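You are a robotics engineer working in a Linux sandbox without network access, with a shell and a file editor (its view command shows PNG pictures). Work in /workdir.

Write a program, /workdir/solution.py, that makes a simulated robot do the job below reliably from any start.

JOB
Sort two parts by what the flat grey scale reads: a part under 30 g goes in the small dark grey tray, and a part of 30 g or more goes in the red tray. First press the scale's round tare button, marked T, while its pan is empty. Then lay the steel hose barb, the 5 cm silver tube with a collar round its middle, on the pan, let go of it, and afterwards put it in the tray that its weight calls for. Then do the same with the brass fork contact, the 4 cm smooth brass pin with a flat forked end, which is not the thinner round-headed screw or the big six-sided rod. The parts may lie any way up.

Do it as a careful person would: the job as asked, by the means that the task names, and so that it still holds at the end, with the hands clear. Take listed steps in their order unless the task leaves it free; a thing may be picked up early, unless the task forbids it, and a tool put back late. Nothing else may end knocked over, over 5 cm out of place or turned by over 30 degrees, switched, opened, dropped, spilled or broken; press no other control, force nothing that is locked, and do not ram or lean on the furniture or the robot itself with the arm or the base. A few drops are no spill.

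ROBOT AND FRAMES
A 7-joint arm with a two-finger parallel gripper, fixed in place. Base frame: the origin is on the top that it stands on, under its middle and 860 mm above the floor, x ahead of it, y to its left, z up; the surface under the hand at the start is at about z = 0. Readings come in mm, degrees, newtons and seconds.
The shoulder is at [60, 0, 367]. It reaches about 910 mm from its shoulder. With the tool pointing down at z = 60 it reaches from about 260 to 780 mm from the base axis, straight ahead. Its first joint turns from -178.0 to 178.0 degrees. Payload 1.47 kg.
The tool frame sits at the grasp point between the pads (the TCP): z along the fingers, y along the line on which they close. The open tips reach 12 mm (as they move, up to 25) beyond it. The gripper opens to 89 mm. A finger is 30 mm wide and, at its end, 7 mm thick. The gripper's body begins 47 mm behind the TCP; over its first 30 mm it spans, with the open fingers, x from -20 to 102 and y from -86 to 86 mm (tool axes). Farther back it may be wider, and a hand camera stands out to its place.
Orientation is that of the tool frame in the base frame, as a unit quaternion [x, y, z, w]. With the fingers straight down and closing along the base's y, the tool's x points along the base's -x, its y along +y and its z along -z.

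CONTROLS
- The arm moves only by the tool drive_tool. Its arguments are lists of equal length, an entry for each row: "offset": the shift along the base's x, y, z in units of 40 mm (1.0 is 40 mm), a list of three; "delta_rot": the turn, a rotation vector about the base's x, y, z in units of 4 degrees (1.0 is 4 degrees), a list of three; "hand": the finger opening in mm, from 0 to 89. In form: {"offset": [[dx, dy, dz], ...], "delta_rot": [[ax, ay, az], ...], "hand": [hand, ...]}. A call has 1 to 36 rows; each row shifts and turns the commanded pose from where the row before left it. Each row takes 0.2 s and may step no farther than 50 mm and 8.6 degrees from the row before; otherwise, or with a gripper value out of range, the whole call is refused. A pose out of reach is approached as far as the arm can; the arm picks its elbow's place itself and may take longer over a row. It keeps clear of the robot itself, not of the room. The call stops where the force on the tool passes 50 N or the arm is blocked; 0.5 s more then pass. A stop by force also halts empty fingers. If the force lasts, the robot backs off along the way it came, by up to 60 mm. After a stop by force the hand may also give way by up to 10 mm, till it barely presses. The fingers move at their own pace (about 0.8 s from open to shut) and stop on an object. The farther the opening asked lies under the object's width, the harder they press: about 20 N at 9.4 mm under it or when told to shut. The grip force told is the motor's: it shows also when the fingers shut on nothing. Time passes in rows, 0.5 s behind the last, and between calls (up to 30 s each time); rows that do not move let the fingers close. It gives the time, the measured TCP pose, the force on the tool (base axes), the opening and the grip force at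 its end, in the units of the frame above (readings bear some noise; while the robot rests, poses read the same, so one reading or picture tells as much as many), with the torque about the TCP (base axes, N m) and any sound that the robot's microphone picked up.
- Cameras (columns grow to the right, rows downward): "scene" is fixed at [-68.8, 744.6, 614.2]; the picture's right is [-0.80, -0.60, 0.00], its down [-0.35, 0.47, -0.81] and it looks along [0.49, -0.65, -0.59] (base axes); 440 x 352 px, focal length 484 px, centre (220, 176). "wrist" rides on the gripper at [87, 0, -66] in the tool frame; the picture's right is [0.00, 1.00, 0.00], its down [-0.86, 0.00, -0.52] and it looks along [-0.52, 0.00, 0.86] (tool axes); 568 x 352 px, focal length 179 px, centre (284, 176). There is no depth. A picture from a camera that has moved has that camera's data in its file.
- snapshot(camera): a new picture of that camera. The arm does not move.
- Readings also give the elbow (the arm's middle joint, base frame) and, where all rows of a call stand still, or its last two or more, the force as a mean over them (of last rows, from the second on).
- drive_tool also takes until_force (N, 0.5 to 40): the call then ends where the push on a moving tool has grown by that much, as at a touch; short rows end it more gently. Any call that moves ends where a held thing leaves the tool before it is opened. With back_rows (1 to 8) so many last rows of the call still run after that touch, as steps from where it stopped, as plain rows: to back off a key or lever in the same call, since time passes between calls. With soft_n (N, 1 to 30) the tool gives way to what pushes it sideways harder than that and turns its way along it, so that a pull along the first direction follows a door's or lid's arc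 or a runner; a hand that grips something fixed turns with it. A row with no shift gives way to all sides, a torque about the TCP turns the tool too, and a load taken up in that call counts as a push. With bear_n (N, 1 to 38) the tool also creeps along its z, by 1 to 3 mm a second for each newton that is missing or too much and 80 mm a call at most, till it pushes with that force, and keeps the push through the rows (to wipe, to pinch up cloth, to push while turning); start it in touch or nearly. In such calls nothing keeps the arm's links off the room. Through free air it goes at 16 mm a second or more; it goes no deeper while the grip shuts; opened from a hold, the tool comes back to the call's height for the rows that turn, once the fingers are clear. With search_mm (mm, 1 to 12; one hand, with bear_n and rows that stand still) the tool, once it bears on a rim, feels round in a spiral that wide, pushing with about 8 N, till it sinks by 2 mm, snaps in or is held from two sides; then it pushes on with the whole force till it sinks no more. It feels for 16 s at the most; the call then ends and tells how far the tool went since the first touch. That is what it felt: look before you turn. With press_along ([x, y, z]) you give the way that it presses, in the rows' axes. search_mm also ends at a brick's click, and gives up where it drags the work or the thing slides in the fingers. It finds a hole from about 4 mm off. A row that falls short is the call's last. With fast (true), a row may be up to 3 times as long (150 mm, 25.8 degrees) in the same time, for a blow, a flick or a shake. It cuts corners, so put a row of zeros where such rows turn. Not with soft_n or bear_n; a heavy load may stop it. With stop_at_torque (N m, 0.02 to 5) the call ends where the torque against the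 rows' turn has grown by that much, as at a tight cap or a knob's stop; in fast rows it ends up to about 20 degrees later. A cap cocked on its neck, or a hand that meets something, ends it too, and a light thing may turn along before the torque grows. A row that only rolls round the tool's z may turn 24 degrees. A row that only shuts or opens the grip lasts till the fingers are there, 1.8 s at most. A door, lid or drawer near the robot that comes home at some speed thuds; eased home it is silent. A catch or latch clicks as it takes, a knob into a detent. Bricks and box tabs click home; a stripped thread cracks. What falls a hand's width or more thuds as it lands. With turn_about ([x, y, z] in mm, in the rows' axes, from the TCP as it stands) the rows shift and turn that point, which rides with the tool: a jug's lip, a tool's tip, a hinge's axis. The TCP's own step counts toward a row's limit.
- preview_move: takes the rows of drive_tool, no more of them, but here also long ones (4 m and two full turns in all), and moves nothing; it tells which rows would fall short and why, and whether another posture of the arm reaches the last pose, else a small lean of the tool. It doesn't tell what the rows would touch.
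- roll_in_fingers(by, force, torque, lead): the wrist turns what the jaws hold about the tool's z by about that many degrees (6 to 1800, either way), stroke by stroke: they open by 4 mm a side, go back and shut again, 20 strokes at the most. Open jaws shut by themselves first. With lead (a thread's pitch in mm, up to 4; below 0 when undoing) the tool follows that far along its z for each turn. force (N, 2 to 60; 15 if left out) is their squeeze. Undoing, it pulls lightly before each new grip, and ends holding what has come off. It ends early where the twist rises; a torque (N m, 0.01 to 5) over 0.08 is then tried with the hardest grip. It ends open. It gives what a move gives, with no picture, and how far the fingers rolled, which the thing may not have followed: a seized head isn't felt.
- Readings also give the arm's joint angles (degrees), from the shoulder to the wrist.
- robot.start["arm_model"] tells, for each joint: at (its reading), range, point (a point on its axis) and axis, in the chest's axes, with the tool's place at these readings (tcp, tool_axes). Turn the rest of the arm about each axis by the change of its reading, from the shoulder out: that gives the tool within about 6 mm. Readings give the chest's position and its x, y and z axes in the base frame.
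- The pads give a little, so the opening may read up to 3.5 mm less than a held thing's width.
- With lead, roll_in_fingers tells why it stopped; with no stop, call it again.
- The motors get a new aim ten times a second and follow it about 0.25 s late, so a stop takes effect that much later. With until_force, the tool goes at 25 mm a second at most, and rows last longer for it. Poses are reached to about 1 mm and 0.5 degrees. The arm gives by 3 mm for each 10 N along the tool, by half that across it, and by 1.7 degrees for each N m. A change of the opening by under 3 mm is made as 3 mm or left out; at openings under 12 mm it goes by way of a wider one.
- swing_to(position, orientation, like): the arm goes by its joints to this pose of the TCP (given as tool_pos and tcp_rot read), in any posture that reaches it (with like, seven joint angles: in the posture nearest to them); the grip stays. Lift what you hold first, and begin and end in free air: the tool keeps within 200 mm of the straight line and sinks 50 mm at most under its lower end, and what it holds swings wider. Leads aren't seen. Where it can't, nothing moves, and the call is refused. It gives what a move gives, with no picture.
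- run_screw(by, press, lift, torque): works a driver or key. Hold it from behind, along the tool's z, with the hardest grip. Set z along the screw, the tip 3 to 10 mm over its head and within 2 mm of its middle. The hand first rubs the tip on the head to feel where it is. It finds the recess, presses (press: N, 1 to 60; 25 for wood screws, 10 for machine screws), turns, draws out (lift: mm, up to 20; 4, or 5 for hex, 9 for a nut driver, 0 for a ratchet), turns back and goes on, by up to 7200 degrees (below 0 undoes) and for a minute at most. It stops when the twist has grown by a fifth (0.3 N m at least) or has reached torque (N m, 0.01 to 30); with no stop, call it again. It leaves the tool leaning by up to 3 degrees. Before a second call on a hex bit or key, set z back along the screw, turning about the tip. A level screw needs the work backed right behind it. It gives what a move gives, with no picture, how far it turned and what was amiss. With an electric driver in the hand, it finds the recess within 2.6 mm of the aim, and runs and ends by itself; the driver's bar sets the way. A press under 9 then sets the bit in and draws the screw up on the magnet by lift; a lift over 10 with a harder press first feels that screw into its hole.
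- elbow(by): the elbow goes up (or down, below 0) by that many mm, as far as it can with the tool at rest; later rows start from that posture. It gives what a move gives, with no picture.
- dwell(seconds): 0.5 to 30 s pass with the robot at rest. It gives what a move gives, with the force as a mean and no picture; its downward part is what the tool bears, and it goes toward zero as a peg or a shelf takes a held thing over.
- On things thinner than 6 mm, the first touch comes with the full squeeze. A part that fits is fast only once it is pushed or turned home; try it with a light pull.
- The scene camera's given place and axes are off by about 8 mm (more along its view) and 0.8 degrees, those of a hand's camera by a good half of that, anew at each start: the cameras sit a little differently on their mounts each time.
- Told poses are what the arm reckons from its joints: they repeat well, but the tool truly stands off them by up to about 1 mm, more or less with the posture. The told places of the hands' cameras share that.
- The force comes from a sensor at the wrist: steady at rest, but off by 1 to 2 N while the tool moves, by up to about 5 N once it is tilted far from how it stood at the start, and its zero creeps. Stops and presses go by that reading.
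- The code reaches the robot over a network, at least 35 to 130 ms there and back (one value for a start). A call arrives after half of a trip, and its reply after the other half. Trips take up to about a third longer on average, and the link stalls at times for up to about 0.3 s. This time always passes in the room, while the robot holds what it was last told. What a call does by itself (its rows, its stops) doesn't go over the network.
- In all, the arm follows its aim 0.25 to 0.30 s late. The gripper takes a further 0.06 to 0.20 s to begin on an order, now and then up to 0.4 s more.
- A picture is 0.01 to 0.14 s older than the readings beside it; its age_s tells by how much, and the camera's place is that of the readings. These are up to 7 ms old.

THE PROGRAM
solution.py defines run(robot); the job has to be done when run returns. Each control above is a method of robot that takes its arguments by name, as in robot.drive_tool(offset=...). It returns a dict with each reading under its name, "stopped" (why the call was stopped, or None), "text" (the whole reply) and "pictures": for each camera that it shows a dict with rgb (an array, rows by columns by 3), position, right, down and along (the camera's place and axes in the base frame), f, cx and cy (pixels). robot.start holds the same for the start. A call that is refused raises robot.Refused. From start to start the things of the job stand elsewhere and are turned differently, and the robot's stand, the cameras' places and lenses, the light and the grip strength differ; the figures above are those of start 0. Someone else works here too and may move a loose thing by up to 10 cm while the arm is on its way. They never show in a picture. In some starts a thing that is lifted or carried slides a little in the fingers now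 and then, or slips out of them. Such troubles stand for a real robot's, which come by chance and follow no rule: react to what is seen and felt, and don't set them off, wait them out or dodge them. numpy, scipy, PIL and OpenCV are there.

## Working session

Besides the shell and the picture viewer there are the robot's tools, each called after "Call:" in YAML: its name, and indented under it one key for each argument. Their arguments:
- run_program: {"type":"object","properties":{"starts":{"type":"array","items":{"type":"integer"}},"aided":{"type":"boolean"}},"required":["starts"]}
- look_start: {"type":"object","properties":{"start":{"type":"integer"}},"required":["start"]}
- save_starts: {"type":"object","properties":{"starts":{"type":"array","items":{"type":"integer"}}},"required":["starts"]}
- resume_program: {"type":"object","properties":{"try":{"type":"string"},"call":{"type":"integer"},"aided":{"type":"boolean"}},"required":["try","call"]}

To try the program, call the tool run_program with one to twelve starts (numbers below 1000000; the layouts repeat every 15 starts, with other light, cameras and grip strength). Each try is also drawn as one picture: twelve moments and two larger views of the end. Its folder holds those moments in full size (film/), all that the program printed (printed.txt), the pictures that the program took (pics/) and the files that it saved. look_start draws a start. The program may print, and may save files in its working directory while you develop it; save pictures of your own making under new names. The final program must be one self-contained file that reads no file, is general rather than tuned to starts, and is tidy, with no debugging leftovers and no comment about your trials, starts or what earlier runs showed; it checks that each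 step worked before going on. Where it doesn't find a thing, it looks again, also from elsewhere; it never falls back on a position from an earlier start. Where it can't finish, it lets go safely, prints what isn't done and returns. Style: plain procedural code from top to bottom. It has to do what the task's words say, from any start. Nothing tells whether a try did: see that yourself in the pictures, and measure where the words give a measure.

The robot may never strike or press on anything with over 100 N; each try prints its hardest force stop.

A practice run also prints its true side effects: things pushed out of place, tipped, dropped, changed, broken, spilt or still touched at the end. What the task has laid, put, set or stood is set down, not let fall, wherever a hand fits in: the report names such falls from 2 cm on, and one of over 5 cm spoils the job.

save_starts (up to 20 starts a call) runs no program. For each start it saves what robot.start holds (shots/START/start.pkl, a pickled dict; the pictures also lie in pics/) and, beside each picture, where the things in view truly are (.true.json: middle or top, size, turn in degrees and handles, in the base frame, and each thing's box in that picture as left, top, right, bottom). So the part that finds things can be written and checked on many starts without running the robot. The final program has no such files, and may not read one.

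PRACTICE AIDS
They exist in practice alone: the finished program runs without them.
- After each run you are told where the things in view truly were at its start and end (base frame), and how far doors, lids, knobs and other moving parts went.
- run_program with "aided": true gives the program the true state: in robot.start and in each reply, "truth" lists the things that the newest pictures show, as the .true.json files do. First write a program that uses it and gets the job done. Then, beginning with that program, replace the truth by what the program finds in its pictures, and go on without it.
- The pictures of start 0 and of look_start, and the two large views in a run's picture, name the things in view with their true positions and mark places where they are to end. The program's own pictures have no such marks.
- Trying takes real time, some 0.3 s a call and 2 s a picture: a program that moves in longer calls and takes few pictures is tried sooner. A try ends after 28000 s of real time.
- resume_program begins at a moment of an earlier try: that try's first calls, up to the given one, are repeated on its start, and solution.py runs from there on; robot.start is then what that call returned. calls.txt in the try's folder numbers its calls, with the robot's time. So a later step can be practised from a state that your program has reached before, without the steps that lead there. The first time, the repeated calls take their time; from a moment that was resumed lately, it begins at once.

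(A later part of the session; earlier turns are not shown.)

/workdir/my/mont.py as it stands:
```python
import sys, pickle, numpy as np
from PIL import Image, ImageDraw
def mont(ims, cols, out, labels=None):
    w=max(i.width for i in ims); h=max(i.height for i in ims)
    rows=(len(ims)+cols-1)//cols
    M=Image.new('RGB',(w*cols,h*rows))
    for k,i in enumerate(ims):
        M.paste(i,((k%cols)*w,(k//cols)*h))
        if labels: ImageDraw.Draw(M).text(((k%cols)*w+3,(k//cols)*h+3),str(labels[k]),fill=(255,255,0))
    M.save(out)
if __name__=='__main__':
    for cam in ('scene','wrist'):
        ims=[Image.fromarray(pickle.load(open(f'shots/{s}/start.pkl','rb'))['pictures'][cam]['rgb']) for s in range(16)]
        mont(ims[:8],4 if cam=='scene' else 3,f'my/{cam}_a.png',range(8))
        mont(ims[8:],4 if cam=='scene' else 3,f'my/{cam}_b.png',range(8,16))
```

```bash
cd /workdir; cat my/p1.py
```

```text
"""Tare the scale, weigh two small parts on it and lay each in the tray that its weight calls for."""
import cv2
import numpy as np
from scipy import ndimage, optimize
from scipy.spatial import cKDTree
from scipy.spatial.transform import Rotation

# Lengths are in mm, angles in degrees. A thing's yaw is the heading of its length.
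LIMIT_GRAMS = 30
BOXES = {"scale": (220, 170, 18), "grey tray": (90, 70, 18), "red tray": (110, 85, 22)}
PARTS = {"hose barb": (51, 13, 18), "fork contact": (40, 11, 12)}
FLOORS = {"bench": 0, "scale": 18, "grey tray": 4, "red tray": 4}
# Places on the scale, whose yaw points away from its display.
PAN, DISPLAY, BUTTON = (18, 0), (-86, 0), (-86, -55)
# How the metals' colours differ from the grey of the scale.
TINTS = {"hose barb": (-0.05, -0.28), "fork contact": (0.45, 0.36)}
# The display's type: the digits and the unit, drawn in cells of 1.22 mm.
GLYPHS = """
...++++... ....++.... ...++++... ...+++.... ......++.. ..+++++++. ....+++... .++++++++. ...++++... ...++++... ..........
..#####+.. ..+###+... ..######.. .+#####+.. .....###+. .+######+. ..+#####.. +########. .+######.. .+#####+.. ..........
.+##++##+. .+####+... .###++##+. .###++##+. ....+###.. .+#++++++. .+##++##+. .++++++##. .##+++##+. .###++##+. ..........
.##+..+#+. .#+.##+... .##+..+##. +##...+##. ...+#+##+. .+#+...... .+#+...+.. ......##+. .##+..+##. +##...+##. ..++++.+++
.##...+##. ....##+... ......+##. ......+#+. ...##.##+. .##+.++... .##+...... .....+#+.. .##+..+##. +##...+##. .+#######+
+##...+##. ....##+... ......##+. ....++##.. ..+#+.##+. .#######+. .##++##+.. .....##... .+##++##+. +##+..+##. .##+..+##+
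+##...+##. ....##+... ....+###.. ...+###... .+#+..##+. .###++###. .#######+. ....+#+... ..+####+.. .###++###. .##+...##+
+##...+##. ....##+... ...+###... ...+++##+. .##...##+. .++...+##+ .##+..+##. ...+##.... .+#+.+##+. .+####+##. +##....##+
.##...+##. ....##+... ..+##+.... ......+##. +#++++##++ .......##+ .##+...##+ ...+#+.... +##...+##. ...++.+##. +##....##+
.##+..+##. ....##+... .+##+..... +++...+##. +######### .++....##+ .##+...##+ ...##+.... +##...+##. ..+...+#+. .##+...##+
.+##..##+. ....##+... .###+++++. +##+..+##. .+++++##++ .##+..+##. .+##..+##. ..+##..... +##+..+##. .##+.+##+. .##+..+##+
..#####+.. .########+ +########. .+######+. ......##+. .+######+. ..######+. ..+##..... .+######+. .+#####+.. .+####+##+
...++++... .+++++++++ .++++++++. ..+###++.. ......++.. ..++##++.. ...+###+.. ..+++..... ..+###++.. ..++#++... ..++++.##+
"""
# The score that two sightings of a thing have to reach on average.
SURE = {"scale": 0.42, "grey tray": 0.42, "red tray": 0.42, "hose barb": 0.57, "fork contact": 0.48}
CAMERA = np.array([87, 0, -66])
# The hand and wrist as balls: the middle in the tool's axes, and the radius.
HAND = np.array([(x, side * y, z, radius) for side in (-1, 1) for x, y, z, radius in (
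    (0, 13, 8, 18), (0, 24, -20, 22), (0, 38, -48, 22), (0, 44, -74, 28), (0, 14, -76, 30), (40, 16, -76, 28),
    (76, 18, -75, 28), (0, 26, -115, 42), (0, 8, -165, 48), (0, 8, -220, 50), (0, 8, -275, 55), (0, 8, -330, 60))])
# At this height a held part passes over the trays and hasn't far to fall.
CARRY_Z = 68

state = {}
things = {}


# Geometry

def heading(degrees):
    return np.stack([np.cos(np.radians(degrees)), np.sin(np.radians(degrees))], -1)


def bearing(xy):
    return np.degrees(np.arctan2(xy[1], xy[0]))


def wrap(degrees, period=360):
    return (degrees + period / 2) % period - period / 2


def ramp(value, zero, one):
    return np.clip((value - zero) / (one - zero), 0, 1)


def spot_on(thing, offset):
    return thing["xy"] + np.asarray(offset) @ heading(thing["yaw"] + np.array([0, 90]))


def outside(points, xy, yaw, size):
    """How far points lie outside a rectangle; below zero inside it."""
    return (np.abs((points - xy) @ heading(yaw + np.array([0, 90])).T) - np.array(size[:2]) / 2).max(-1)


def make_grid(xy, half_x, half_y, cell, yaw=0.0):
    steps = [cell * np.arange(-round(half / cell), round(half / cell) + 1) for half in (half_x, half_y)]
    return spot_on({"xy": np.asarray(xy), "yaw": yaw}, np.stack(np.meshgrid(*steps), -1))


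def at_height(xy, z):
    return np.concatenate([xy, np.full(np.shape(xy)[:-1] + (1,), float(z))], -1)


def tip_reach(opening):
    return 24.9 - 0.0027 * (opening - 20.0) ** 2


# Pictures

def camera_pose(view, mount=None):
    mount = state["mount"] if mount is None else mount
    turn = Rotation.from_rotvec(mount[3:], degrees=True).as_matrix()
    return view["place"] + view["axes"] @ mount[:3], view["axes"] @ turn


def project(view, points):
    place, axes = camera_pose(view)
    local = (points - place) @ axes
    return np.clip(view["f"] * local[..., :2] / np.maximum(local[..., 2:], 1e-3) + view["centre"], -9999, 9999)


def on_plane(view, pixels, z, mount=None):
    place, axes = camera_pose(view, mount)
    flat = (pixels - view["centre"]) / view["f"]
    rays = np.concatenate([flat, np.ones_like(flat[..., :1])], -1) @ axes.T
    return place[:2] + rays[..., :2] * (z - place[2]) / rays[..., 2:]


def covered(view, corners):
    """The pixels that a convex body with these corners covers."""
    mask = np.zeros(view["rgb"].shape[:2], np.uint8)
    return cv2.fillConvexPoly(mask, cv2.convexHull(np.round(project(view, corners)).astype(np.int32)), 1) > 0


def make_view(picture, position, axes, opening, holding):
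    """A wrist picture with its camera's data and the mask of what the hand leaves in sight."""
    view = {"rgb": np.asarray(picture["rgb"], np.float32), "place": np.asarray(picture["position"], float),
            "axes": np.column_stack([picture["right"], picture["down"], picture["along"]]),
            "f": picture["f"], "centre": np.array([picture["cx"], picture["cy"]]) - 0.5}
    half, tip = opening / 2, tip_reach(opening)
    slabs = [(38, [(-70, -46), (70, -46), (-70, -60), (70, -60)])]
    if holding:
        slabs.append((32, [(-half, tip), (half, tip), (-half, tip - 18), (half, tip - 18)]))
    for side in (-1, 1):
        slabs.append((16, np.array([(half - 1, tip + 1), (half + 8, tip + 1), (half + 14, -12), (half - 1, -40)]) * (side, 1)))
        slabs.append((19, np.array([(half, tip - 34), (half + 18, tip - 34), (half * 0.6 + 62, -46), (5, -46)]) * (side, 1)))
    hand = [covered(view, np.array([(x, y, z) for y, z in outline for x in (-deep, deep)]) @ axes.T + position)
            for deep, outline in slabs]
    view["shown"] = ~ndimage.maximum_filter(np.any(hand, 0), 7)
    return view


def top_view(view, grid, z, shown=True):
    """The picture laid onto a level grid at height z, and which cells it shows."""
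    pixels = project(view, at_height(grid, z)).astype(np.float32)
    seen = cv2.remap((view["shown"] & shown).astype(np.uint8), pixels, None, cv2.INTER_NEAREST) > 0
    return cv2.remap(view["rgb"], pixels, None, cv2.INTER_LINEAR, borderMode=cv2.BORDER_REPLICATE), seen


def lightness(rgb):
    return np.log(rgb + 6).mean(-1)


def tint(rgb):
    """Warmth (red over blue) and greenness (green over both), which shadows hardly change."""
    r, g, b = np.moveaxis(np.log(rgb + 6), -1, 0)
    return np.stack([r - b, 4 * (2 * g - r - b)], -1)


def is_wood(rgb):
    colour = tint(rgb)
    return (colour[..., 0] > 0.35) & (np.abs(colour[..., 1] + 0.1) < 0.8)


def calibrate(views, centre):
    """Find how the camera sits on its mount, so that the bench's grain agrees between views."""
    grid = make_grid(centre, 420, 420, 2)
    maps = []
    for view in views:
        rgb, seen = top_view(view, grid, 0)
        light = lightness(rgb)
        grain = np.clip(cv2.GaussianBlur(light, (0, 0), 0.8) - cv2.GaussianBlur(light, (0, 0), 4), -0.04, 0.04)
        good = seen & is_wood(cv2.blur(rgb, (3, 3)))
        maps.append((grain * good, cv2.blur(good.astype(np.float32), (33, 33)) > 0.97))
    pairs = []
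    for i, j in zip(*np.triu_indices(len(views), 1)):
        first, second = [], []
        for row, col in np.argwhere((maps[i][1] & maps[j][1])[32:-32:12, 32:-32:12]) * 12 + 32:
            match = cv2.matchTemplate(maps[j][0][row - 28:row + 29, col - 28:col + 29],
                                      maps[i][0][row - 16:row + 17, col - 16:col + 17], cv2.TM_CCOEFF_NORMED)
            r, c = np.unravel_index(match.argmax(), match.shape)
            if match[r, c] > 0.45 and 0 < r < 24 and 0 < c < 24:
                shift = [k - 12 + (a - b) / (2 * (a + b - 2 * m) - 1e-9)
                         for k, (a, m, b) in ((c, match[r, c - 1:c + 2]), (r, match[r - 1:r + 2, c]))]
                first.append([*grid[row, col], 0])
                second.append([*(grid[row, col] + 2 * np.array(shift)), 0])
        if first:
            pairs.append((views[i], project(views[i], np.array(first)), views[j], project(views[j], np.array(second))))

    def gaps(mount):
        apart = [(on_plane(a, p, 0, mount) - on_plane(b, q, 0, mount)).ravel() for a, p, b, q in pairs]
        return np.concatenate(apart + [mount / (5, 5, 5, 0.5, 0.5, 0.5)])

    for soft in (4, 1):
        state["mount"] = optimize.least_squares(gaps, state["mount"], loss="cauchy", f_scale=soft).x


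def edge_points(view, neighbours):
    """The edges that a view shows, placed in space by their shift in views taken beside it."""
    def mean(image):
        return cv2.blur(image, (7, 7))

    own, *others = [cv2.GaussianBlur(lightness(v["rgb"]), (0, 0), 0.8) - 4.5 for v in [view] + neighbours]
    size, shown = own.shape[::-1], view["shown"].astype(np.float32)
    own_mean = mean(own)
    own_spread = mean(own * own) - own_mean ** 2
    corners = np.array([[100, 50], [400, 50], [400, 200], [100, 200]], np.float32)
    top = view["place"][2]
    levels = top - 1 / np.linspace(1 / (top + 150), 1 / 130, 80)
    scores = np.zeros((len(levels),) + own.shape, np.float32)
    for score, z in zip(scores, levels):
        spots = at_height(on_plane(view, corners, z), z)
        for neighbour, other in zip(neighbours, others):
            warp = cv2.getPerspectiveTransform(project(neighbour, spots).astype(np.float32), corners)
            moved = cv2.warpPerspective(other, warp, size)
            moved_mean = mean(moved)
            spread = np.abs(own_spread * (mean(moved * moved) - moved_mean ** 2))
            both = mean(shown * cv2.warpPerspective(shown, warp, size)) > 0.99
            score += both * (mean(own * moved) - own_mean * moved_mean) / (np.sqrt(spread) + 1e-4) / len(neighbours)
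    best = scores.argmax(0)
    rival = np.where(np.abs(np.arange(len(levels))[:, None, None] - best) > 4, scores, 0).max(0)
    slope = np.hypot(*np.gradient(own))
    good = (scores.max(0) > np.maximum(0.88, rival + 0.06)) & (slope > 0.6 * ndimage.maximum_filter(slope, 7))
    rows, cols = np.nonzero(good & (best < len(levels) - 1))
    z = levels[best[rows, cols]]
    return np.column_stack([on_plane(view, np.column_stack([cols, rows]), z[:, None]), z])


def map_obstacles(points, views):
    """Map columns under all raised points, less those through which another view sees the bench."""
    scale = things["scale"]
    points = points[(points[:, 2] > 40) & (np.hypot(points[:, 0], points[:, 1]) < 1000)]
    points = points[outside(points[:, :2], scale["xy"], scale["yaw"], BOXES["scale"]) > 10]
    seen_through = np.zeros(len(points))
    for view in views:
        bare = ndimage.minimum_filter(is_wood(view["rgb"]) & view["shown"], 5)
        seen_through += ndimage.map_coordinates(bare.astype(float), project(view, points).T[::-1], order=0)
    points = points[seen_through < 2]
    points = points[cKDTree(points).query(points, 30)[0][:, -1] < 25]
    cells = np.round(points / 8).astype(int)
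    heights = np.zeros((256, 256))
    np.maximum.at(heights, tuple(cells[:, :2].T + 128), points[:, 2])
    columns = np.argwhere(heights[..., None] > np.arange(0, 400, 8)) - (128, 128, 0)
    state.update(heights=ndimage.maximum_filter(heights, 3), obstacles=cKDTree(8.0 * np.vstack([columns, (0, 0, 0)])))


def is_hidden(camera, spots):
    """Whether a mapped obstacle stands between the camera and spots on the bench."""
    hidden = False
    for share in np.linspace(0.06, 0.9, 28):
        cells = np.clip(np.round((spots + share * (camera[..., :2] - spots)) / 8).astype(int) + 128, 0, 255)
        hidden = hidden | (state["heights"][cells[..., 0], cells[..., 1]] > share * camera[..., 2])
    return hidden


# Finding things

def best_rectangle(signs, seen, grid, size, rim, yaws):
    """The rectangle with the most signs all along its inside and the fewest in a rim round it."""
    cell = np.linalg.norm(grid[0, 1] - grid[0, 0])
    reach = round((np.hypot(*size[:2]) / 2 + rim) / cell)
    local, centres = make_grid((0, 0), reach * cell, reach * cell, cell), grid[reach:-reach, reach:-reach]
    layers = [(signs * seen).astype(np.float32), seen.astype(np.float32)]
    best = {"score": -9}
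    for yaw in yaws:
        out = outside(local, 0, yaw, size)
        inner = ramp(out, cell / 2, -cell / 2) * ramp(out, -3 * rim, -2 * rim)
        outer = ramp(out, -cell / 2, cell / 2) * ramp(out, rim + cell / 2, rim - cell / 2)
        ends = [inner * ramp(side * local @ heading(yaw), 0.1 * size[0], 0.3 * size[0]) for side in (-1, 1)]
        (around, around_seen), *insides = [
            [cv2.matchTemplate(layer, (mask / mask.sum()).astype(np.float32), cv2.TM_CCORR) for layer in layers]
            for mask in [outer, inner] + ends * (size[0] < 60)]
        insides = [total / np.maximum(share, 0.75) for total, share in insides]
        score = (insides[0] + np.min(insides, 0)) / 2 - (around + 0.02) / (around_seen + 0.02)
        row, col = np.unravel_index(score.argmax(), score.shape)
        if score[row, col] > best["score"]:
            best = {"score": score[row, col], "xy": centres[row, col], "yaw": yaw}
    return best


def search(views, signs_of, size, rim, near, span):
    """Fit a rectangle within span of a place, first roughly and then finely."""
    found, yaws = {"xy": near}, np.arange(0, 180, 10)
    for cell, span in ((rim / 3, span), (rim / 6, 0.7 * rim)):
        half = span + np.hypot(*size[:2]) / 2 + rim
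        grid = make_grid(found["xy"], half, half, cell)
        signs, seen = np.array([signs_of(view, grid) for view in views]).swapaxes(0, 1)
        mean = (signs * seen).sum(0) / np.maximum(seen.sum(0), min(len(views), 2))
        found = best_rectangle(mean, seen.max(0), grid, size, rim, yaws)
        yaws = found["yaw"] + np.arange(-8, 9)
    return found


def box_signs(view, grid, name):
    """Cells that have the box's colour both at its foot and at its top, and the cells in sight."""
    layers = []
    for z in (0, BOXES[name][2]):
        rgb, seen = top_view(view, grid, z)
        warmth, green = np.moveaxis(tint(rgb) - state["grey"], -1, 0)
        if name == "red tray":
            signs = ramp(green, -0.8, -2.2) * ramp(warmth, 0.1, 0.4)
        else:
            signs = ramp(warmth, 0.35, 0.1) * ramp(np.abs(green), 1.3, 0.9) * ramp(warmth, -0.5, -0.3)
        if name == "grey tray":
            signs *= ramp(lightness(rgb) - state["light"], 0.3, 0.0)
        layers.append((signs, seen))
    return np.min(layers, 0)


def find_box(views, name, near, span):
    found = search(views, lambda view, grid: box_signs(view, grid, name), BOXES[name], 10, near, span)
    if name == "scale":
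        green = []
        for turn in (0, 180):
            patch = make_grid(spot_on(dict(found, yaw=found["yaw"] + turn), DISPLAY), 9, 26, 2, found["yaw"])
            shots = [top_view(view, patch, FLOORS[name]) for view in views]
            green.append(max(np.median((tint(rgb) - state["grey"])[..., 1] * seen) for rgb, seen in shots))
        found["yaw"] += 180 * (green[1] > green[0])
    return found


def box_corners(name, grow, heights):
    flat = spot_on(things[name], np.array([(1, 1), (1, -1), (-1, -1), (-1, 1)]) * (np.array(BOXES[name][:2]) / 2 + grow))
    return np.concatenate([at_height(flat, z) for z in heights])


def floor_pixels(view, floor):
    """The pixels that show the bare bench, the scale's top or the inside of a tray."""
    if floor == "bench":
        return ~np.any([covered(view, box_corners(name, 3, (0, size[2]))) for name, size in BOXES.items()], 0)
    return np.all([covered(view, box_corners(floor, -8 if floor == "scale" else -4, [z])) for z in (FLOORS[floor] + 4, BOXES[floor][2])], 0)


def part_signs(view, grid, name, floor):
    """Cells whose colour lies toward the part's metal from that of the floor round them.

    Steel has nearly the colour of the grey tray, so there it is told by its streaks of light.
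    """
    def around(values):
        return cv2.blur(values.astype(np.float32), (round(70 / cell),) * 2) + 1e-4

    cell = np.linalg.norm(grid[0, 1] - grid[0, 0])
    rgb, seen = top_view(view, grid, FLOORS[floor] + PARTS[name][2] / 2 - 1, floor_pixels(view, floor))
    if not seen.any():
        return np.zeros((2,) + seen.shape)
    rgb = cv2.GaussianBlur(rgb, (0, 0), 1.0 / cell)
    colour, light = tint(rgb) - state["grey"], lightness(rgb) - state["light"]
    if floor == "bench":
        plain = seen & (colour[..., 0] > 0.22) & (np.abs(colour[..., 1] + 0.2) < 0.7)
    else:
        plain = seen & (np.linalg.norm(colour - np.median(colour[seen], 0), axis=-1) < 0.8)
    ground = around(colour * plain[..., None]) / around(plain)[..., None]
    toward = TINTS[name] - ground
    signs = ramp(((colour - ground) * toward).sum(-1) / np.maximum((toward ** 2).sum(-1), 0.05), 0.15, 0.65)
    foreign = np.linalg.norm(colour - TINTS[name], axis=-1)
    signs *= ramp(foreign, 1.3, 0.9)
    streak = round(7 / cell)
    signs = np.where(light > around(light * plain) / around(plain) + 0.25, ndimage.grey_closing(signs, streak), signs)
    if floor == "bench":
        signs *= ~ndimage.maximum_filter(seen & ~plain & (foreign > 1.5), round(10 / cell)) * ramp(light, -1.5, -1.1)
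        seen &= ~is_hidden(view["place"], grid) & (np.linalg.norm(grid, axis=-1) > 235)
    if (name, floor) == ("hose barb", "grey tray"):
        streaks = ndimage.grey_closing(light, streak) - ndimage.grey_opening(light, streak)
        signs = ramp(ndimage.grey_closing(streaks * ndimage.minimum_filter(seen, streak), streak), 0.1, 0.3)
        signs *= ramp(cv2.blur((ground - colour)[..., 1], (streak // 2 + 1,) * 2), -0.02, 0.07)
    for spot in state["ruled out"]:
        signs *= np.linalg.norm(grid - spot, axis=-1) > 30
    return signs, seen * ramp(around(plain) / around(seen), 0.35, 0.6)


def find_part(views, name, near, span):
    finds = []
    for floor in FLOORS:
        centre, reach = near, span
        if floor != "bench":
            box = things[floor]
            if outside(near, box["xy"], box["yaw"], BOXES[floor]) > span:
                continue
            if span > BOXES[floor][0] / 2:
                centre, reach = box["xy"], BOXES[floor][0] / 2
        found = search(views, lambda view, grid: part_signs(view, grid, name, floor), PARTS[name], 6, centre, reach)
        finds.append(dict(found, floor=floor))
    return max(finds, key=lambda found: found["score"])


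def read_display(view):
    """The whole grams that the display shows, or None where it can't be made out."""
    scale = things["scale"]
    rgb, seen = top_view(view, make_grid(spot_on(scale, DISPLAY), 36, 17, 0.61, scale["yaw"] - 90), FLOORS["scale"])
    light = lightness(rgb[::-1])
    ink = cv2.morphologyEx(light, cv2.MORPH_BLACKHAT, np.ones((13, 13)))
    *digits, unit = np.array([[[".+#".index(mark) for mark in word] for word in line.split()]
                              for line in GLYPHS.strip().splitlines()], np.float32).swapaxes(0, 1)
    scores = []
    for grams in range(100):
        text = np.hstack([digits[grams // 10] * (grams >= 10), digits[grams % 10], np.zeros_like(unit)[:, :5], unit])
        text = cv2.GaussianBlur(cv2.resize(text, None, fx=2, fy=2), (0, 0), 0.8)
        scores.append(cv2.matchTemplate(ink, text, cv2.TM_CCOEFF_NORMED).max())
    return int(np.argmax(scores)) if seen[10:-10, 10:-10].all() and max(scores) > 0.78 else None


def find(views, name, near, span):
    return (find_box if name in BOXES else find_part)(views, name, near, span)


def free_room(view, name, floor, centre):
    """A function that tells how far points on a floor lie from walls and from other things."""
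    grid = make_grid(centre, 90, 90, 1)
    rgb, seen = top_view(view, grid, FLOORS[floor] + 5)
    free = np.ones_like(seen)
    for other, thing in things.items():
        out = outside(grid, thing["xy"], thing["yaw"], {**BOXES, **PARTS}[other])
        if other == name:
            seen &= (out > 4) | (state["held"] == name)
        else:
            free &= out < -3 if other == floor else out > 0
    colour = tint(cv2.blur(rgb, (3, 3)))
    if (free & seen).any():
        odd = seen & (np.linalg.norm(colour - np.median(colour[free & seen], 0), axis=-1) > 1.1)
        free &= ~ndimage.binary_opening(odd, iterations=2)
    room = ndimage.distance_transform_edt(free) - ndimage.distance_transform_edt(~free)
    return lambda points: ndimage.map_coordinates(room, (points - grid[0, 0]).T[::-1], order=1, mode="nearest")
```

```bash
cd /workdir; cat my/p2.py
```

```text
# Moving

def tool_axes(yaw, lean=0):
    """The tool pointing down with its camera toward yaw, leaned so that the camera looks more downward."""
    return Rotation.from_euler("ZXY", [yaw, 180, lean], degrees=True).as_matrix()


def hand_pose(xy, z, yaw):
    """A pose of the downward tool, with its yaw counted within the wrist's range."""
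    return np.array([xy[0], xy[1], z, bearing(xy) + wrap(yaw - bearing(xy))], float)


def tool_now():
    return np.array(state["reply"]["tool_pos"], float), Rotation.from_quat(state["reply"]["tcp_rot"]).as_matrix()


def pose_now():
    position, axes = tool_now()
    return hand_pose(position, position[2], bearing(axes[:, 1]) + 90)


def note(reply, guarded=False):
    """Keep the newest readings, and raise if the held part is gone or the arm was stopped."""
    state["reply"] = reply
    name = state["held"]
    if name and reply["width"] < 6:
        state["held"] = None
        things[name] = dict(things[name], xy=pose_now()[:2], score=0)
        raise RuntimeError(f"the {name} slipped out of the fingers")
    if reply["stopped"] and not guarded:
        raise RuntimeError(f"the arm was stopped: {reply['stopped']}")
    return reply


def drive(robot, goal, step=35, **guard):
    """Go straight to a pose of the downward tool."""
    start = pose_now()
    rows = int(np.clip(np.ceil(max(np.linalg.norm((goal - start)[:3]) / step, abs(goal[3] - start[3]) / 7.5)), 1, 36))
    axes = [tool_now()[1]] + [tool_axes(yaw) for yaw in np.linspace(start[3], goal[3], rows + 1)[1:]]
    turns = np.array([Rotation.from_matrix(b @ a.T).as_rotvec(degrees=True) for a, b in zip(axes, axes[1:])])
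    turns *= np.minimum(1, 8.5 / (np.linalg.norm(turns, axis=1, keepdims=True) + 1e-9))
    return note(robot.drive_tool(offset=[((goal - start)[:3] / rows / 40).tolist()] * rows, delta_rot=(turns / 4).tolist(),
                                 hand=[state["opening"]] * rows, **guard), bool(guard))


def shift(robot, by):
    """Shift the tool without turning it."""
    rows = int(np.ceil(np.linalg.norm(by) / 40 + 1e-6))
    return note(robot.drive_tool(offset=[(np.array(by) / rows / 40).tolist()] * rows, delta_rot=[[0, 0, 0]] * rows,
                                 hand=[state["opening"]] * rows))


def set_fingers(robot, opening):
    state["opening"] = float(opening)
    return shift(robot, (0, 0, 0))["width"]


def swing(robot, camera, yaw, lean):
    """Bring the camera to a high place, with the elbow up."""
    axes = tool_axes(yaw, lean)
    position = camera - axes @ CAMERA
    note(robot.swing_to(position=position.tolist(), orientation=Rotation.from_matrix(axes).as_quat().tolist(),
                        like=[bearing(position), 0, 0, 130, 0, 50, wrap(bearing(position) - yaw)]))


def clearance(poses):
    """How far the hand keeps from the mapped obstacles and from the ends of its reach, up to 40 mm."""
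    poses = np.atleast_2d(poses)
    ahead, across = heading(poses[:, None, 3]), heading(poses[:, None, 3] + 90)
    balls = np.dstack([poses[:, None, :2] + HAND[:, :1] * ahead + HAND[:, 1:2] * across, poses[:, None, 2] - HAND[:, 2]])
    gap = (state["obstacles"].query(balls, distance_upper_bound=110)[0] - HAND[:, 3]).min(1)
    radius = np.hypot(poses[:, 0], poses[:, 1])
    return np.minimum(np.minimum(gap, 40), np.minimum(radius - 245, 795 - radius))


def awkwardness(poses):
    """A cost for poses that come near obstacles, wind up the wrist or need a long turn."""
    poses = np.atleast_2d(poses)
    wound = np.abs(poses[:, 3] - bearing(poses.T))
    return (0.12 * np.maximum(35 - clearance(poses), 0) ** 2 + 0.5 * np.maximum(wound - 120, 0) + 10 * np.maximum(wound - 155, 0)
            + 0.06 * np.abs(poses[:, 3] - pose_now()[3]))


def travel(robot, goal):
    """Go to a pose by the shortest way that keeps clear, round obstacles rather than over them."""
    start = pose_now()
    middle = (start + goal)[:2] / 2
    vias = [middle, start[:2], goal[:2]] + [middle + r * heading(a) for r in (70, 140) for a in range(0, 360, 45)]
    routes = []
    for rise in (0, 70, 150, 240):
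        z = max(start[2], goal[2]) + rise
        for via in vias:
            for yaw in ((start[3] + goal[3]) / 2, start[3], goal[3]):
                route = np.array([start, [*start[:2], z, start[3]], [*via, z, yaw], [*goal[:2], z, goal[3]], goal])
                lengths = np.linalg.norm(np.diff(route, axis=0), axis=1)
                gaps = [clearance(np.linspace(a, b, int(n / 15) + 2)) for a, b, n in zip(route, route[1:], lengths)]
                tight = sum(n * np.mean(np.maximum(30 - gap, 0) ** 2) for n, gap in zip(lengths, gaps))
                routes.append((lengths.sum() + 2 * rise + tight / 20 + 0.01 * len(routes), route, gaps))
        if min(cost for cost, _, _ in routes) < 4 * (rise + 70):
            break
    _, route, gaps = min(routes, key=lambda entry: entry[0])
    if np.allclose(route[2], (route[1] + route[3]) / 2):
        route, gaps = route[[0, 1, 3, 4]], [gaps[0], np.r_[gaps[1], gaps[2]], gaps[3]]
    for pose, gap in zip(route[1:], gaps):
        if np.abs(pose - pose_now()).max() > 2:
            guard = {"until_force": 8} if gap.min() < 12 else {}
            if drive(robot, pose, 25 if state["held"] else 35, **guard)["stopped"]:
                raise RuntimeError("something is in the hand's way")


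def descend(robot, z, step, force):
    """Go straight down to z or to a touch; tell the height reached."""
    goal = state["over"].copy()
    goal[2] = z
    return drive(robot, goal, step, until_force=force)["tool_pos"][2]


def hover(robot, pose, z):
    state["over"] = np.array([pose[0], pose[1], z, pose[3]])
    travel(robot, state["over"])


def rise(robot, z):
    height = z - pose_now()[2]
    if height > 2:
        shift(robot, (0, 0, height))


# Looking

def take_picture(robot):
    note(robot.dwell(seconds=0.5))
    picture = robot.snapshot(camera="wrist")["pictures"]["wrist"]
    return make_view(picture, *tool_now(), state["reply"]["width"], state["held"])


def look_at(robot, xy, z, slant, yaw=None):
    """Take a picture of a spot from a clear pose at about height z, if possible with the camera toward yaw."""
    poses = np.array([hand_pose(xy + (slant * (height - CAMERA[2]) - CAMERA[0]) * heading(turn), height, turn)
                      for height in z + np.array([0, 40, 90, 150]) for turn in range(0, 360, 15)])
    cameras = poses[:, :3] + np.column_stack([CAMERA[0] * heading(poses[:, 3]), [-CAMERA[2]] * len(poses)])
    cost = awkwardness(poses) + 0.6 * (poses[:, 2] - z)
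    cost += (z - 40) / 1500 * np.linalg.norm(poses[:, :2] - state["centre"], axis=1)
    cost += 15 * sum(is_hidden(cameras, spot) for spot in make_grid(xy, 25, 25, 25).reshape(-1, 2))
    if yaw is not None:
        cost += 0.4 * np.abs(wrap(poses[:, 3] - yaw))
    travel(robot, poses[cost.argmin()])
    return take_picture(robot)


def find_workplace(robot):
    """Look round from high up, first where the fixed camera points, till the scale is in sight."""
    scene = robot.start["pictures"]["scene"]
    place, along = np.array(scene["position"]), np.array(scene["along"])
    for turn in (0, 45, -45, 90, -90):
        way = bearing(place - along * place[2] / along[2]) + turn
        swing(robot, at_height(500 * heading(way), 480), way, 33)
        view = take_picture(robot)
        wood = view["rgb"][is_wood(view["rgb"]) & view["shown"]]
        if len(wood) < 5000:
            continue
        state["grey"] = np.median(tint(wood), 0) - (0.59, 0.05)
        state["light"] = np.percentile(lightness(wood), 75)
        scale, tray = [find_box([view], name, 550 * heading(way), 350) for name in ("scale", "red tray")]
        if scale["score"] > SURE["scale"]:
            middle = 2 * scale["xy"] + tray["xy"] * (tray["score"] > SURE["red tray"])
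            state["centre"] = 500 * heading(bearing(middle))
            return
    raise RuntimeError("the scale was not found")


def survey(robot):
    """See the workplace from four sides, fit the camera, find the scale and trays and map the obstacles."""
    rise(robot, 300)
    centre = state["centre"]
    outward, sideways = heading(bearing(centre) + np.array([0, 90]))
    stations = []
    for out, side, turn in ((-20, 130, -90), (70, -20, -30), (-30, -130, 30), (-90, 10, 100)):
        swing(robot, at_height(centre + out * outward + side * sideways, 470), bearing(centre) + turn, 20)
        stations.append([take_picture(robot)])
        for step in (outward, sideways - outward):
            shift(robot, at_height(40 * step, 0))
            stations[-1].append(take_picture(robot))
    swing(robot, at_height(centre, 370), bearing(centre), 0)
    views = [station[0] for station in stations]
    for _ in range(2):
        calibrate(views, centre)
    for name in BOXES:
        things[name] = find_box(views, name, centre, 400)
    points = np.concatenate([edge_points(view, neighbours) for view, *neighbours in stations])
    map_obstacles(points, views)
    return views


def is_same(found, known, slack):
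    return (found["score"] > 0.35 and np.linalg.norm(found["xy"] - known["xy"]) < slack
            and abs(wrap(found["yaw"] - known["yaw"], 180)) < 15)


def look_for(robot, name):
    """Look round a thing's last known place from changing sides and heights, till two sightings agree."""
    low = 190 if name == "scale" else CARRY_Z if state["held"] else 130
    sightings, aim, yaw = [things[name]], things[name]["xy"], None
    for higher, slant in ((0, 0.2), (0, 0.25), (50, 0.45), (50, 0.25), (120, 0.3), (30, 0.3)):
        view = look_at(robot, aim, low + higher, slant, yaw)
        found = find([view], name, aim, 130)
        if any(is_same(found, other, 12) and found["score"] + other["score"] > 2 * SURE[name] for other in sightings):
            things[name] = found
            return view
        sightings.append(found)
        aim, yaw = (found if found["score"] > SURE[name] - 0.1 else things[name])["xy"], pose_now()[3] + 100
    return None


def locate(robot, name):
    """Find a thing afresh, near where it was or else anywhere; return the close view that shows it."""
    state["ruled out"] = []
    view = look_for(robot, name)
    if view is None:
        views = survey(robot)
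        for _ in range(3 if name in PARTS else 1):
            things[name] = find(views, name, state["centre"], 350)
            view = look_for(robot, name)
            if view is not None:
                break
            state["ruled out"].append(things[name]["xy"])
        else:
            raise LookupError(f"the {name} was not found")
    return view


def still_there(robot, name, slack):
    """Check from right above a thing that it hasn't moved.

    Glare can hide it from there, so a doubt is dropped once a fresh look has found it in the same place.
    """
    known, doubted = things[name], state["doubted"].pop(name, None)
    if doubted and is_same(known, doubted, slack):
        return True
    if is_same(find([take_picture(robot)], name, known["xy"], 60), known, slack):
        return True
    state["doubted"][name] = known
    return False


def read_scale(robot):
    """Read the display from one side after another, till two readings agree."""
    readings = []
    for _ in range(2):
        for turn, slant in ((180, 0.1), (180, 0.45), (270, 0.45), (0, 0.45), (90, 0.45)):
            scale = things["scale"]
            grams = read_display(look_at(robot, spot_on(scale, DISPLAY), 110, slant, scale["yaw"] + turn))
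            if grams is not None and grams in readings:
                return grams
            readings.append(grams)
        locate(robot, "scale")
    raise RuntimeError("the display could not be read")


# The job

def tare(robot):
    """Press the tare button with the shut fingers till it clicks, and see that the scale reads zero."""
    for force in (4, 6, 9):
        view = locate(robot, "scale")
        for name in PARTS:
            found = find_part([view], name, spot_on(things["scale"], PAN), 60)
            if found["floor"] == "scale" and found["score"] > SURE[name]:
                raise RuntimeError(f"the pan is not empty: the {name} lies on it")
        button = spot_on(things["scale"], BUTTON)
        poses = np.array([hand_pose(button, FLOORS["scale"] + tip_reach(0), yaw) for yaw in range(0, 360, 15)])
        pose = poses[awkwardness(poses).argmin()]
        hover(robot, pose, CARRY_Z)
        descend(robot, pose[2] + 10, 4, force)
        descend(robot, pose[2] - 3, 1, force)
        clicked = "click" in state["reply"]["text"]
        rise(robot, CARRY_Z)
        if clicked and read_scale(robot) == 0:
            return
    raise RuntimeError("the tare button did not take")


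def outline(pose, half_x, inner_y, outer_y):
    """Points that cover two strips, one on each side of the tool's middle."""
    local = [(x, side * y) for x in np.linspace(-half_x, half_x, 5) for y in (inner_y, outer_y) for side in (-1, 1)]
    return spot_on({"xy": pose[:2], "yaw": pose[3]}, local)


def plan_grip(view, name):
    """The pose, opening and width of the best grip: across the part, or by its ends if that leaves no room."""
    part, (length, _, thickness) = things[name], PARTS[name]
    room = free_room(view, name, part["floor"], part["xy"])
    grips = []
    for turn, width, spare, cost in ((0, thickness, 22, 0), (0, thickness, 13, 6), (0, thickness, 8, 20), (90, length, 14, 110)):
        for yaw in part["yaw"] + turn + np.array([0, 180]):
            for along in (0, -7, 7):
                pose = hand_pose(part["xy"] + along * heading(yaw), FLOORS[part["floor"]] + tip_reach(width) + 1.8, yaw)
                half = (width + spare) / 2
                gap = room(outline(pose, 15, half, half + 9)).min()
                missed = sum(np.abs(pose - other).max() < 10 for other in state["missed"])
                total = cost + 3 * abs(along) + 25 * max(3 - gap, 0) + 70 * missed + awkwardness(pose)[0]
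                grips.append((total, pose, width + spare, width))
    return min(grips, key=lambda grip: grip[0])[1:]


def pick_up(robot, name, view):
    pose, opening, width = plan_grip(view, name)
    state["opening"] = float(opening)
    hover(robot, pose, pose[2] + 50)
    if not still_there(robot, name, 8):
        raise RuntimeError(f"the {name} doesn't show where it was")
    set_fingers(robot, opening)
    if descend(robot, pose[2], 3, 4) > pose[2] + 3:
        state["missed"].append(pose)
        raise RuntimeError(f"the fingers met something on the way down to the {name}")
    if not width - 7.5 < set_fingers(robot, 0) < width + 4 or state["reply"]["width"] < 7:
        state["missed"].append(pose)
        set_fingers(robot, opening)
        raise RuntimeError(f"the fingers did not close on the {name}")
    state.update(held=name, origin=pose, over_floor=pose_now()[2] - FLOORS[things[name]["floor"]],
                 turned=things[name]["yaw"] - pose[3])
    drive(robot, np.array([*pose[:2], CARRY_Z, pose[3]]), 10)


def plan_place(view, floor):
    """The pose at which the held part and the opening fingers have the most room in a tray."""
    name, tray = state["held"], things[floor]
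    room = free_room(view, name, floor, tray["xy"])
    poses = np.array([hand_pose(xy, FLOORS[floor] + state["over_floor"], tray["yaw"] + turn)
                      for xy in make_grid(tray["xy"], 24, 16, 4, tray["yaw"]).reshape(-1, 2) for turn in range(0, 360, 15)])
    half = state["reply"]["width"] / 2
    gaps = np.array([room(np.concatenate([outline(pose, 15, half, half + 15),
                                          outline(pose + (0, 0, 0, state["turned"]), PARTS[name][0] / 2, 0, 8)])).min()
                     for pose in poses])
    return poses[(awkwardness(poses) + 1.5 * np.maximum(16 - gaps, 0) ** 2).argmin()]


def let_go(robot, rest):
    """Lower the held part till it rests, with the tool at about that height, and open the fingers."""
    descend(robot, rest + 8, 3, 4)
    if not any(descend(robot, rest - 4, 1, force) < rest + slack for force, slack in ((2, 2), (3, 5), (7, 10))):
        raise RuntimeError("the part met something on the way down")
    name, state["held"] = state["held"], None
    things[name] = dict(things[name], xy=state["over"][:2], yaw=state["over"][3] + state["turned"], score=1)
    set_fingers(robot, state["reply"]["width"] + 12)
    drive(robot, state["over"] + (0, 0, 20, 0), 10)


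def set_down(robot, floor):
    if floor == "scale":
        poses = np.array([hand_pose(spot_on(things[floor], PAN), FLOORS[floor] + state["over_floor"], yaw)
                          for yaw in things[floor]["yaw"] + np.arange(0, 360, 15)])
        pose = poses[(awkwardness(poses) + 0.3 * np.abs(poses[:, 3] - bearing(poses.T))).argmin()]
    else:
        pose = plan_place(locate(robot, floor), floor)
    hover(robot, pose, CARRY_Z)
    if not still_there(robot, floor, 35 if floor == "scale" else 8):
        if floor == "scale":
            locate(robot, floor)
        raise RuntimeError(f"the {floor} doesn't show where it was")
    let_go(robot, pose[2])


def sort_part(robot, name):
    """Weigh a part and lay it in its tray, deciding each step from where the part is seen to be."""
    tray, laid = None, False
    for _ in range(14):
        try:
            if not state["held"]:
                view = locate(robot, name)
                if things[name]["floor"] == tray:
                    return tray
                on_pan = outside(things[name]["xy"], spot_on(things["scale"], PAN), things["scale"]["yaw"], (90, 90)) < 0
                if tray is None and laid and on_pan:
                    grams = read_scale(robot)
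                    laid = False
                    if grams == 0:
                        raise RuntimeError("the scale shows no weight")
                    tray = "grey tray" if grams < LIMIT_GRAMS else "red tray"
                    print(f"The {name} weighs {grams} g.")
                pick_up(robot, name, view)
            set_down(robot, tray or "scale")
            laid = True
        except RuntimeError as trouble:
            print(f"Trying again: {trouble}.")
            rise(robot, CARRY_Z)
    raise LookupError(f"too many tries with the {name}")


def withdraw(robot):
    """Put back what is still held and take the hand up, clear of everything."""
    if state["held"]:
        hover(robot, state["origin"], CARRY_Z)
        let_go(robot, state["origin"][2])
    if "obstacles" in state:
        travel(robot, hand_pose(state["centre"], 260, bearing(state["centre"])))


def run(robot):
    things.clear()
    state.clear()
    state.update({"reply": robot.start, "mount": np.zeros(6), "opening": 0.0, "held": None, "missed": [], "ruled out": [],
                  "doubted": {}})
    to_do = ["tare the scale"] + [f"weigh and sort the {name}" for name in PARTS]
    try:
        rise(robot, 340)
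        find_workplace(robot)
        views = survey(robot)
        for name in PARTS:
            things[name] = find_part(views, name, state["centre"], 350)
        tare(robot)
        to_do.pop(0)
        for name in PARTS:
            print(f"The {name} lies in the {sort_part(robot, name)}.")
            to_do.pop(0)
    except (RuntimeError, LookupError, robot.Refused) as trouble:
        print(f"Stopped: {trouble}. Not done: {'; '.join(to_do)}.")
    try:
        withdraw(robot)
    except (RuntimeError, robot.Refused) as trouble:
        print(f"The hand could not withdraw: {trouble}.")
```

```bash
cd /workdir; cat my/dev.py my/build.sh my/tr.py my/show.py my/data.py; ls runs
```

```text
# ---- development logging (not part of the final program)
import pickle as _pk, time as _tm
_LOG = []
_OUT = []
def _say(*a):
    _OUT.append('%6.1f ' % state["reply"].get("time", 0) + ' '.join(str(x) for x in a))
_note = note
def note(reply, guarded=False):
    state["reply"] = reply
    _say('  at', reply["tool_pos"], 'yaw %.0f' % pose_now()[3], 'w', reply["width"], 'F', reply["contact_force"], 'E', reply["elbow"], 'J', [round(j) for j in reply["joint angles"]], 'STOP ' + str(reply["stopped"]) if reply["stopped"] else '', [l for l in reply["text"].splitlines() if 'heard' in l] or '')
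    return _note(reply, guarded)
_make_view = make_view
def make_view(picture, position, axes, opening, holding):
    _LOG.append(dict(pic=picture, pos=position, axes=axes, width=opening, held=holding, things={k: dict(v) for k, v in things.items()}, st={k: state.get(k) for k in ('mount', 'grey', 'light', 'centre')}))
    _say('picture', len(_LOG) - 1)
    return _make_view(picture, position, axes, opening, holding)
def _wrap(name):
    f = globals()[name]
    def g(*a, **k):
        t = _tm.process_time()
        r = f(*a, **k)
        txt = r
        if isinstance(r, dict): txt = '%.2f %s %.0f %s' % (r["score"], np.round(r["xy"], 1), r["yaw"], r.get("floor", ""))
        _say(name.upper(), [x for x in a if isinstance(x, str)], txt, '(%.1fs)' % (_tm.process_time() - t))
        return r
    globals()[name] = g
for _n in ('find_box', 'find_part', 'read_display', 'plan_grip', 'plan_place'): _wrap(_n)
_drive = drive
def drive(robot, goal, step=35, **guard):
    _say('drive', np.round(goal, 1), guard or '', 'clear %.0f' % clearance(np.linspace(pose_now(), goal, 12)).min())
    return _drive(robot, goal, step, **guard)
_print = print
def print(*a):
    _say('PRINT', *a); _print(*a)
_run = run
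def run(robot):
    _LOG.clear(); _OUT.clear()
    try:
        _run(robot)
    finally:
        open('trace.txt', 'w').write('\n'.join(_OUT))
        _pk.dump((_LOG, state["obstacles"].data if "obstacles" in state else None), open('log2.pkl', 'wb'))
        _print('time', state["reply"].get("time"), 'pictures', len(_LOG))
cd /workdir/my; cat p1.py p2.py > sol.py
if [ "$1" = final ]; then cp sol.py ../solution.py; else cat sol.py dev.py > ../solution.py; fi
python3 -c "import ast;ast.parse(open('/workdir/solution.py').read())"; wc -l sol.py
import sys,re,glob
lines=open(glob.glob('/workdir/runs/'+sys.argv[1]+'/trace.txt')[0]).read().splitlines()
out=[];last=None
for i,l in enumerate(lines):
    t,rest=l[:6],l[7:]
    if rest.startswith('drive'):
        m=re.search(r'clear (-?\d+)',rest); g=re.search(r"force': (\d+)",rest)
        last='>'+','.join(str(round(float(x))) for x in re.findall(r'-?\d+\.?\d*',rest.split(']')[0]))+(' c'+m.group(1) if int(m.group(1))<30 else '')+(' g'+g.group(1) if g else '')
    elif rest.startswith('  at'):
        z=re.search(r', (-?[\d.]+)\] yaw',rest).group(1); w=re.search(r' w ([\d.]+)',rest).group(1); F=re.search(r'F \[.*?, .*?, (.*?)\]',rest).group(1); J=re.search(r'J \[(.*?)\]',rest).group(1).split(', ')
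        if last:
            out.append(last+(' =z%s F%s'%(z,F) if ' g' in last and ('STOP' in rest or float(z)<50) else '')+(' J3=%s'%J[2] if abs(int(J[2]))>35 else '')+(' STOP' if 'STOP' in rest else '')+(' '+rest.split('[')[-1][:-1] if 'heard' in rest else '')+';'); last=None
        elif float(z)<50 or 'STOP' in rest or 'heard' in rest: out.append('(z%s w%s F%s%s)'%(z,w,F,rest[rest.find('] ',rest.find('J [')):] if 'STOP' in rest or 'heard' in rest else ''))
    elif rest.startswith('picture'): out.append('#'+rest.split()[1])
    else: out.append(re.sub(r"\s+"," ",re.sub(r"[\[\]']|array|\(\d+\.\ds\)","",re.sub(r'(\.\d)\d+(?=[ ,\]])',lambda m:m.group(0) if 'FIND' in rest else m.group(1),rest)))+'\n')
print(' '.join(out))
from data import *
L,_=pickle.load(open(glob.glob('/workdir/runs/'+sys.argv[1]+'/log2.pkl')[0],'rb'))
ks=[int(k) for k in sys.argv[2:]]
mont([im(L[k]['pic']['rgb']) for k in ks],3,'v.png',ks)
import pickle,glob,sys,time,numpy as np
sys.path.insert(0,'/workdir/my')
from scipy.spatial.transform import Rotation
from PIL import Image
from mont import mont
np.set_printoptions(precision=2,suppress=True,linewidth=170)
RUNS=sorted(glob.glob('/workdir/runs/00[5-9]_start*'))
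NAMES={'scale':'parts scale','grey tray':'grey counting tray','red tray':'red tray for rejects','hose barb':'steel hose barb','fork contact':'brass fork contact'}
def load(run,V):
    L=[l for l in pickle.load(open(run+'/log.pkl','rb')) ]; T={}
    V.state['mount']=np.zeros(6); V.state['heights']=np.zeros((256,256))
    for l in L:
        for t in l.get('truth') or []: T[t['name']]=t
        l['T']=dict(T)
        if l['pic']['f']<300: l['view']=V.make_view(l['pic'],np.array(l['pos']),Rotation.from_quat(l['rot']).as_matrix(),l['width'],l['tag'].startswith(('held','over')))
    return [l for l in L if 'view' in l]
def im(a,s=1):
    i=Image.fromarray(np.clip(a,0,255).astype('u1')); return i.resize((int(i.width*s),int(i.height*s)),Image.BICUBIC) if s!=1 else i
def load2(run,V):
    L,O=pickle.load(open(glob.glob('/workdir/runs/'+run+'/log2.pkl')[0],'rb'))
    for l in L:
        V.state.update(l['st']); l['view']=V.make_view(l['pic'],l['pos'],l['axes'],l['width'],l['held'])
    if O is not None:
        V.state['obstacles']=V.cKDTree(O); H=np.zeros((256,256)); np.maximum.at(H,tuple((O[:,:2]/8).round().astype(int).T+128),O[:,2]); V.state['heights']=V.ndimage.maximum_filter(H,3)
    V.state.update({'ruled out':[],'missed':[]})
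    return L
def at(L,k,V):
    l=L[k]; V.state.update(l['st']); V.things.clear(); V.things.update(l['things']); V.state['held']=l['held']
    V.state['reply']={'tool_pos':l['pos'],'tcp_rot':Rotation.from_matrix(l['axes']).as_quat(),'width':l['width']}
    return l['view']
def obsmap(V,S,tree,cell=1.6):
    import cv2,warnings; warnings.simplefilter('ignore')
    g=V.make_grid((450,250),450,450,cell); sh=[V.top_view(v,g,0) for v in S]
    base=np.nanmedian(np.array([np.where(s[...,None],r,np.nan) for r,s in sh]),0); I=np.ascontiguousarray(np.nan_to_num(base).astype('u1'))
    for x,y,z in tree.data[np.argsort(tree.data[:,2])]:
        c=cv2.applyColorMap(np.uint8([[min(255,z*0.8)]]),cv2.COLORMAP_JET)[0,0][::-1].tolist()
        cv2.circle(I,(int(x/cell),int((y+200)/cell)),2,c,-1)
    return im(I)
002_start0
003_start2
004_start1
005_start1
006_start11
006_start13
006_start15
006_start3
006_start4
006_start7
008_start7
009_start12
009_start16
009_start9
010_start0
011_start0
012_start1
012_start2
012_start3
012_start5
```

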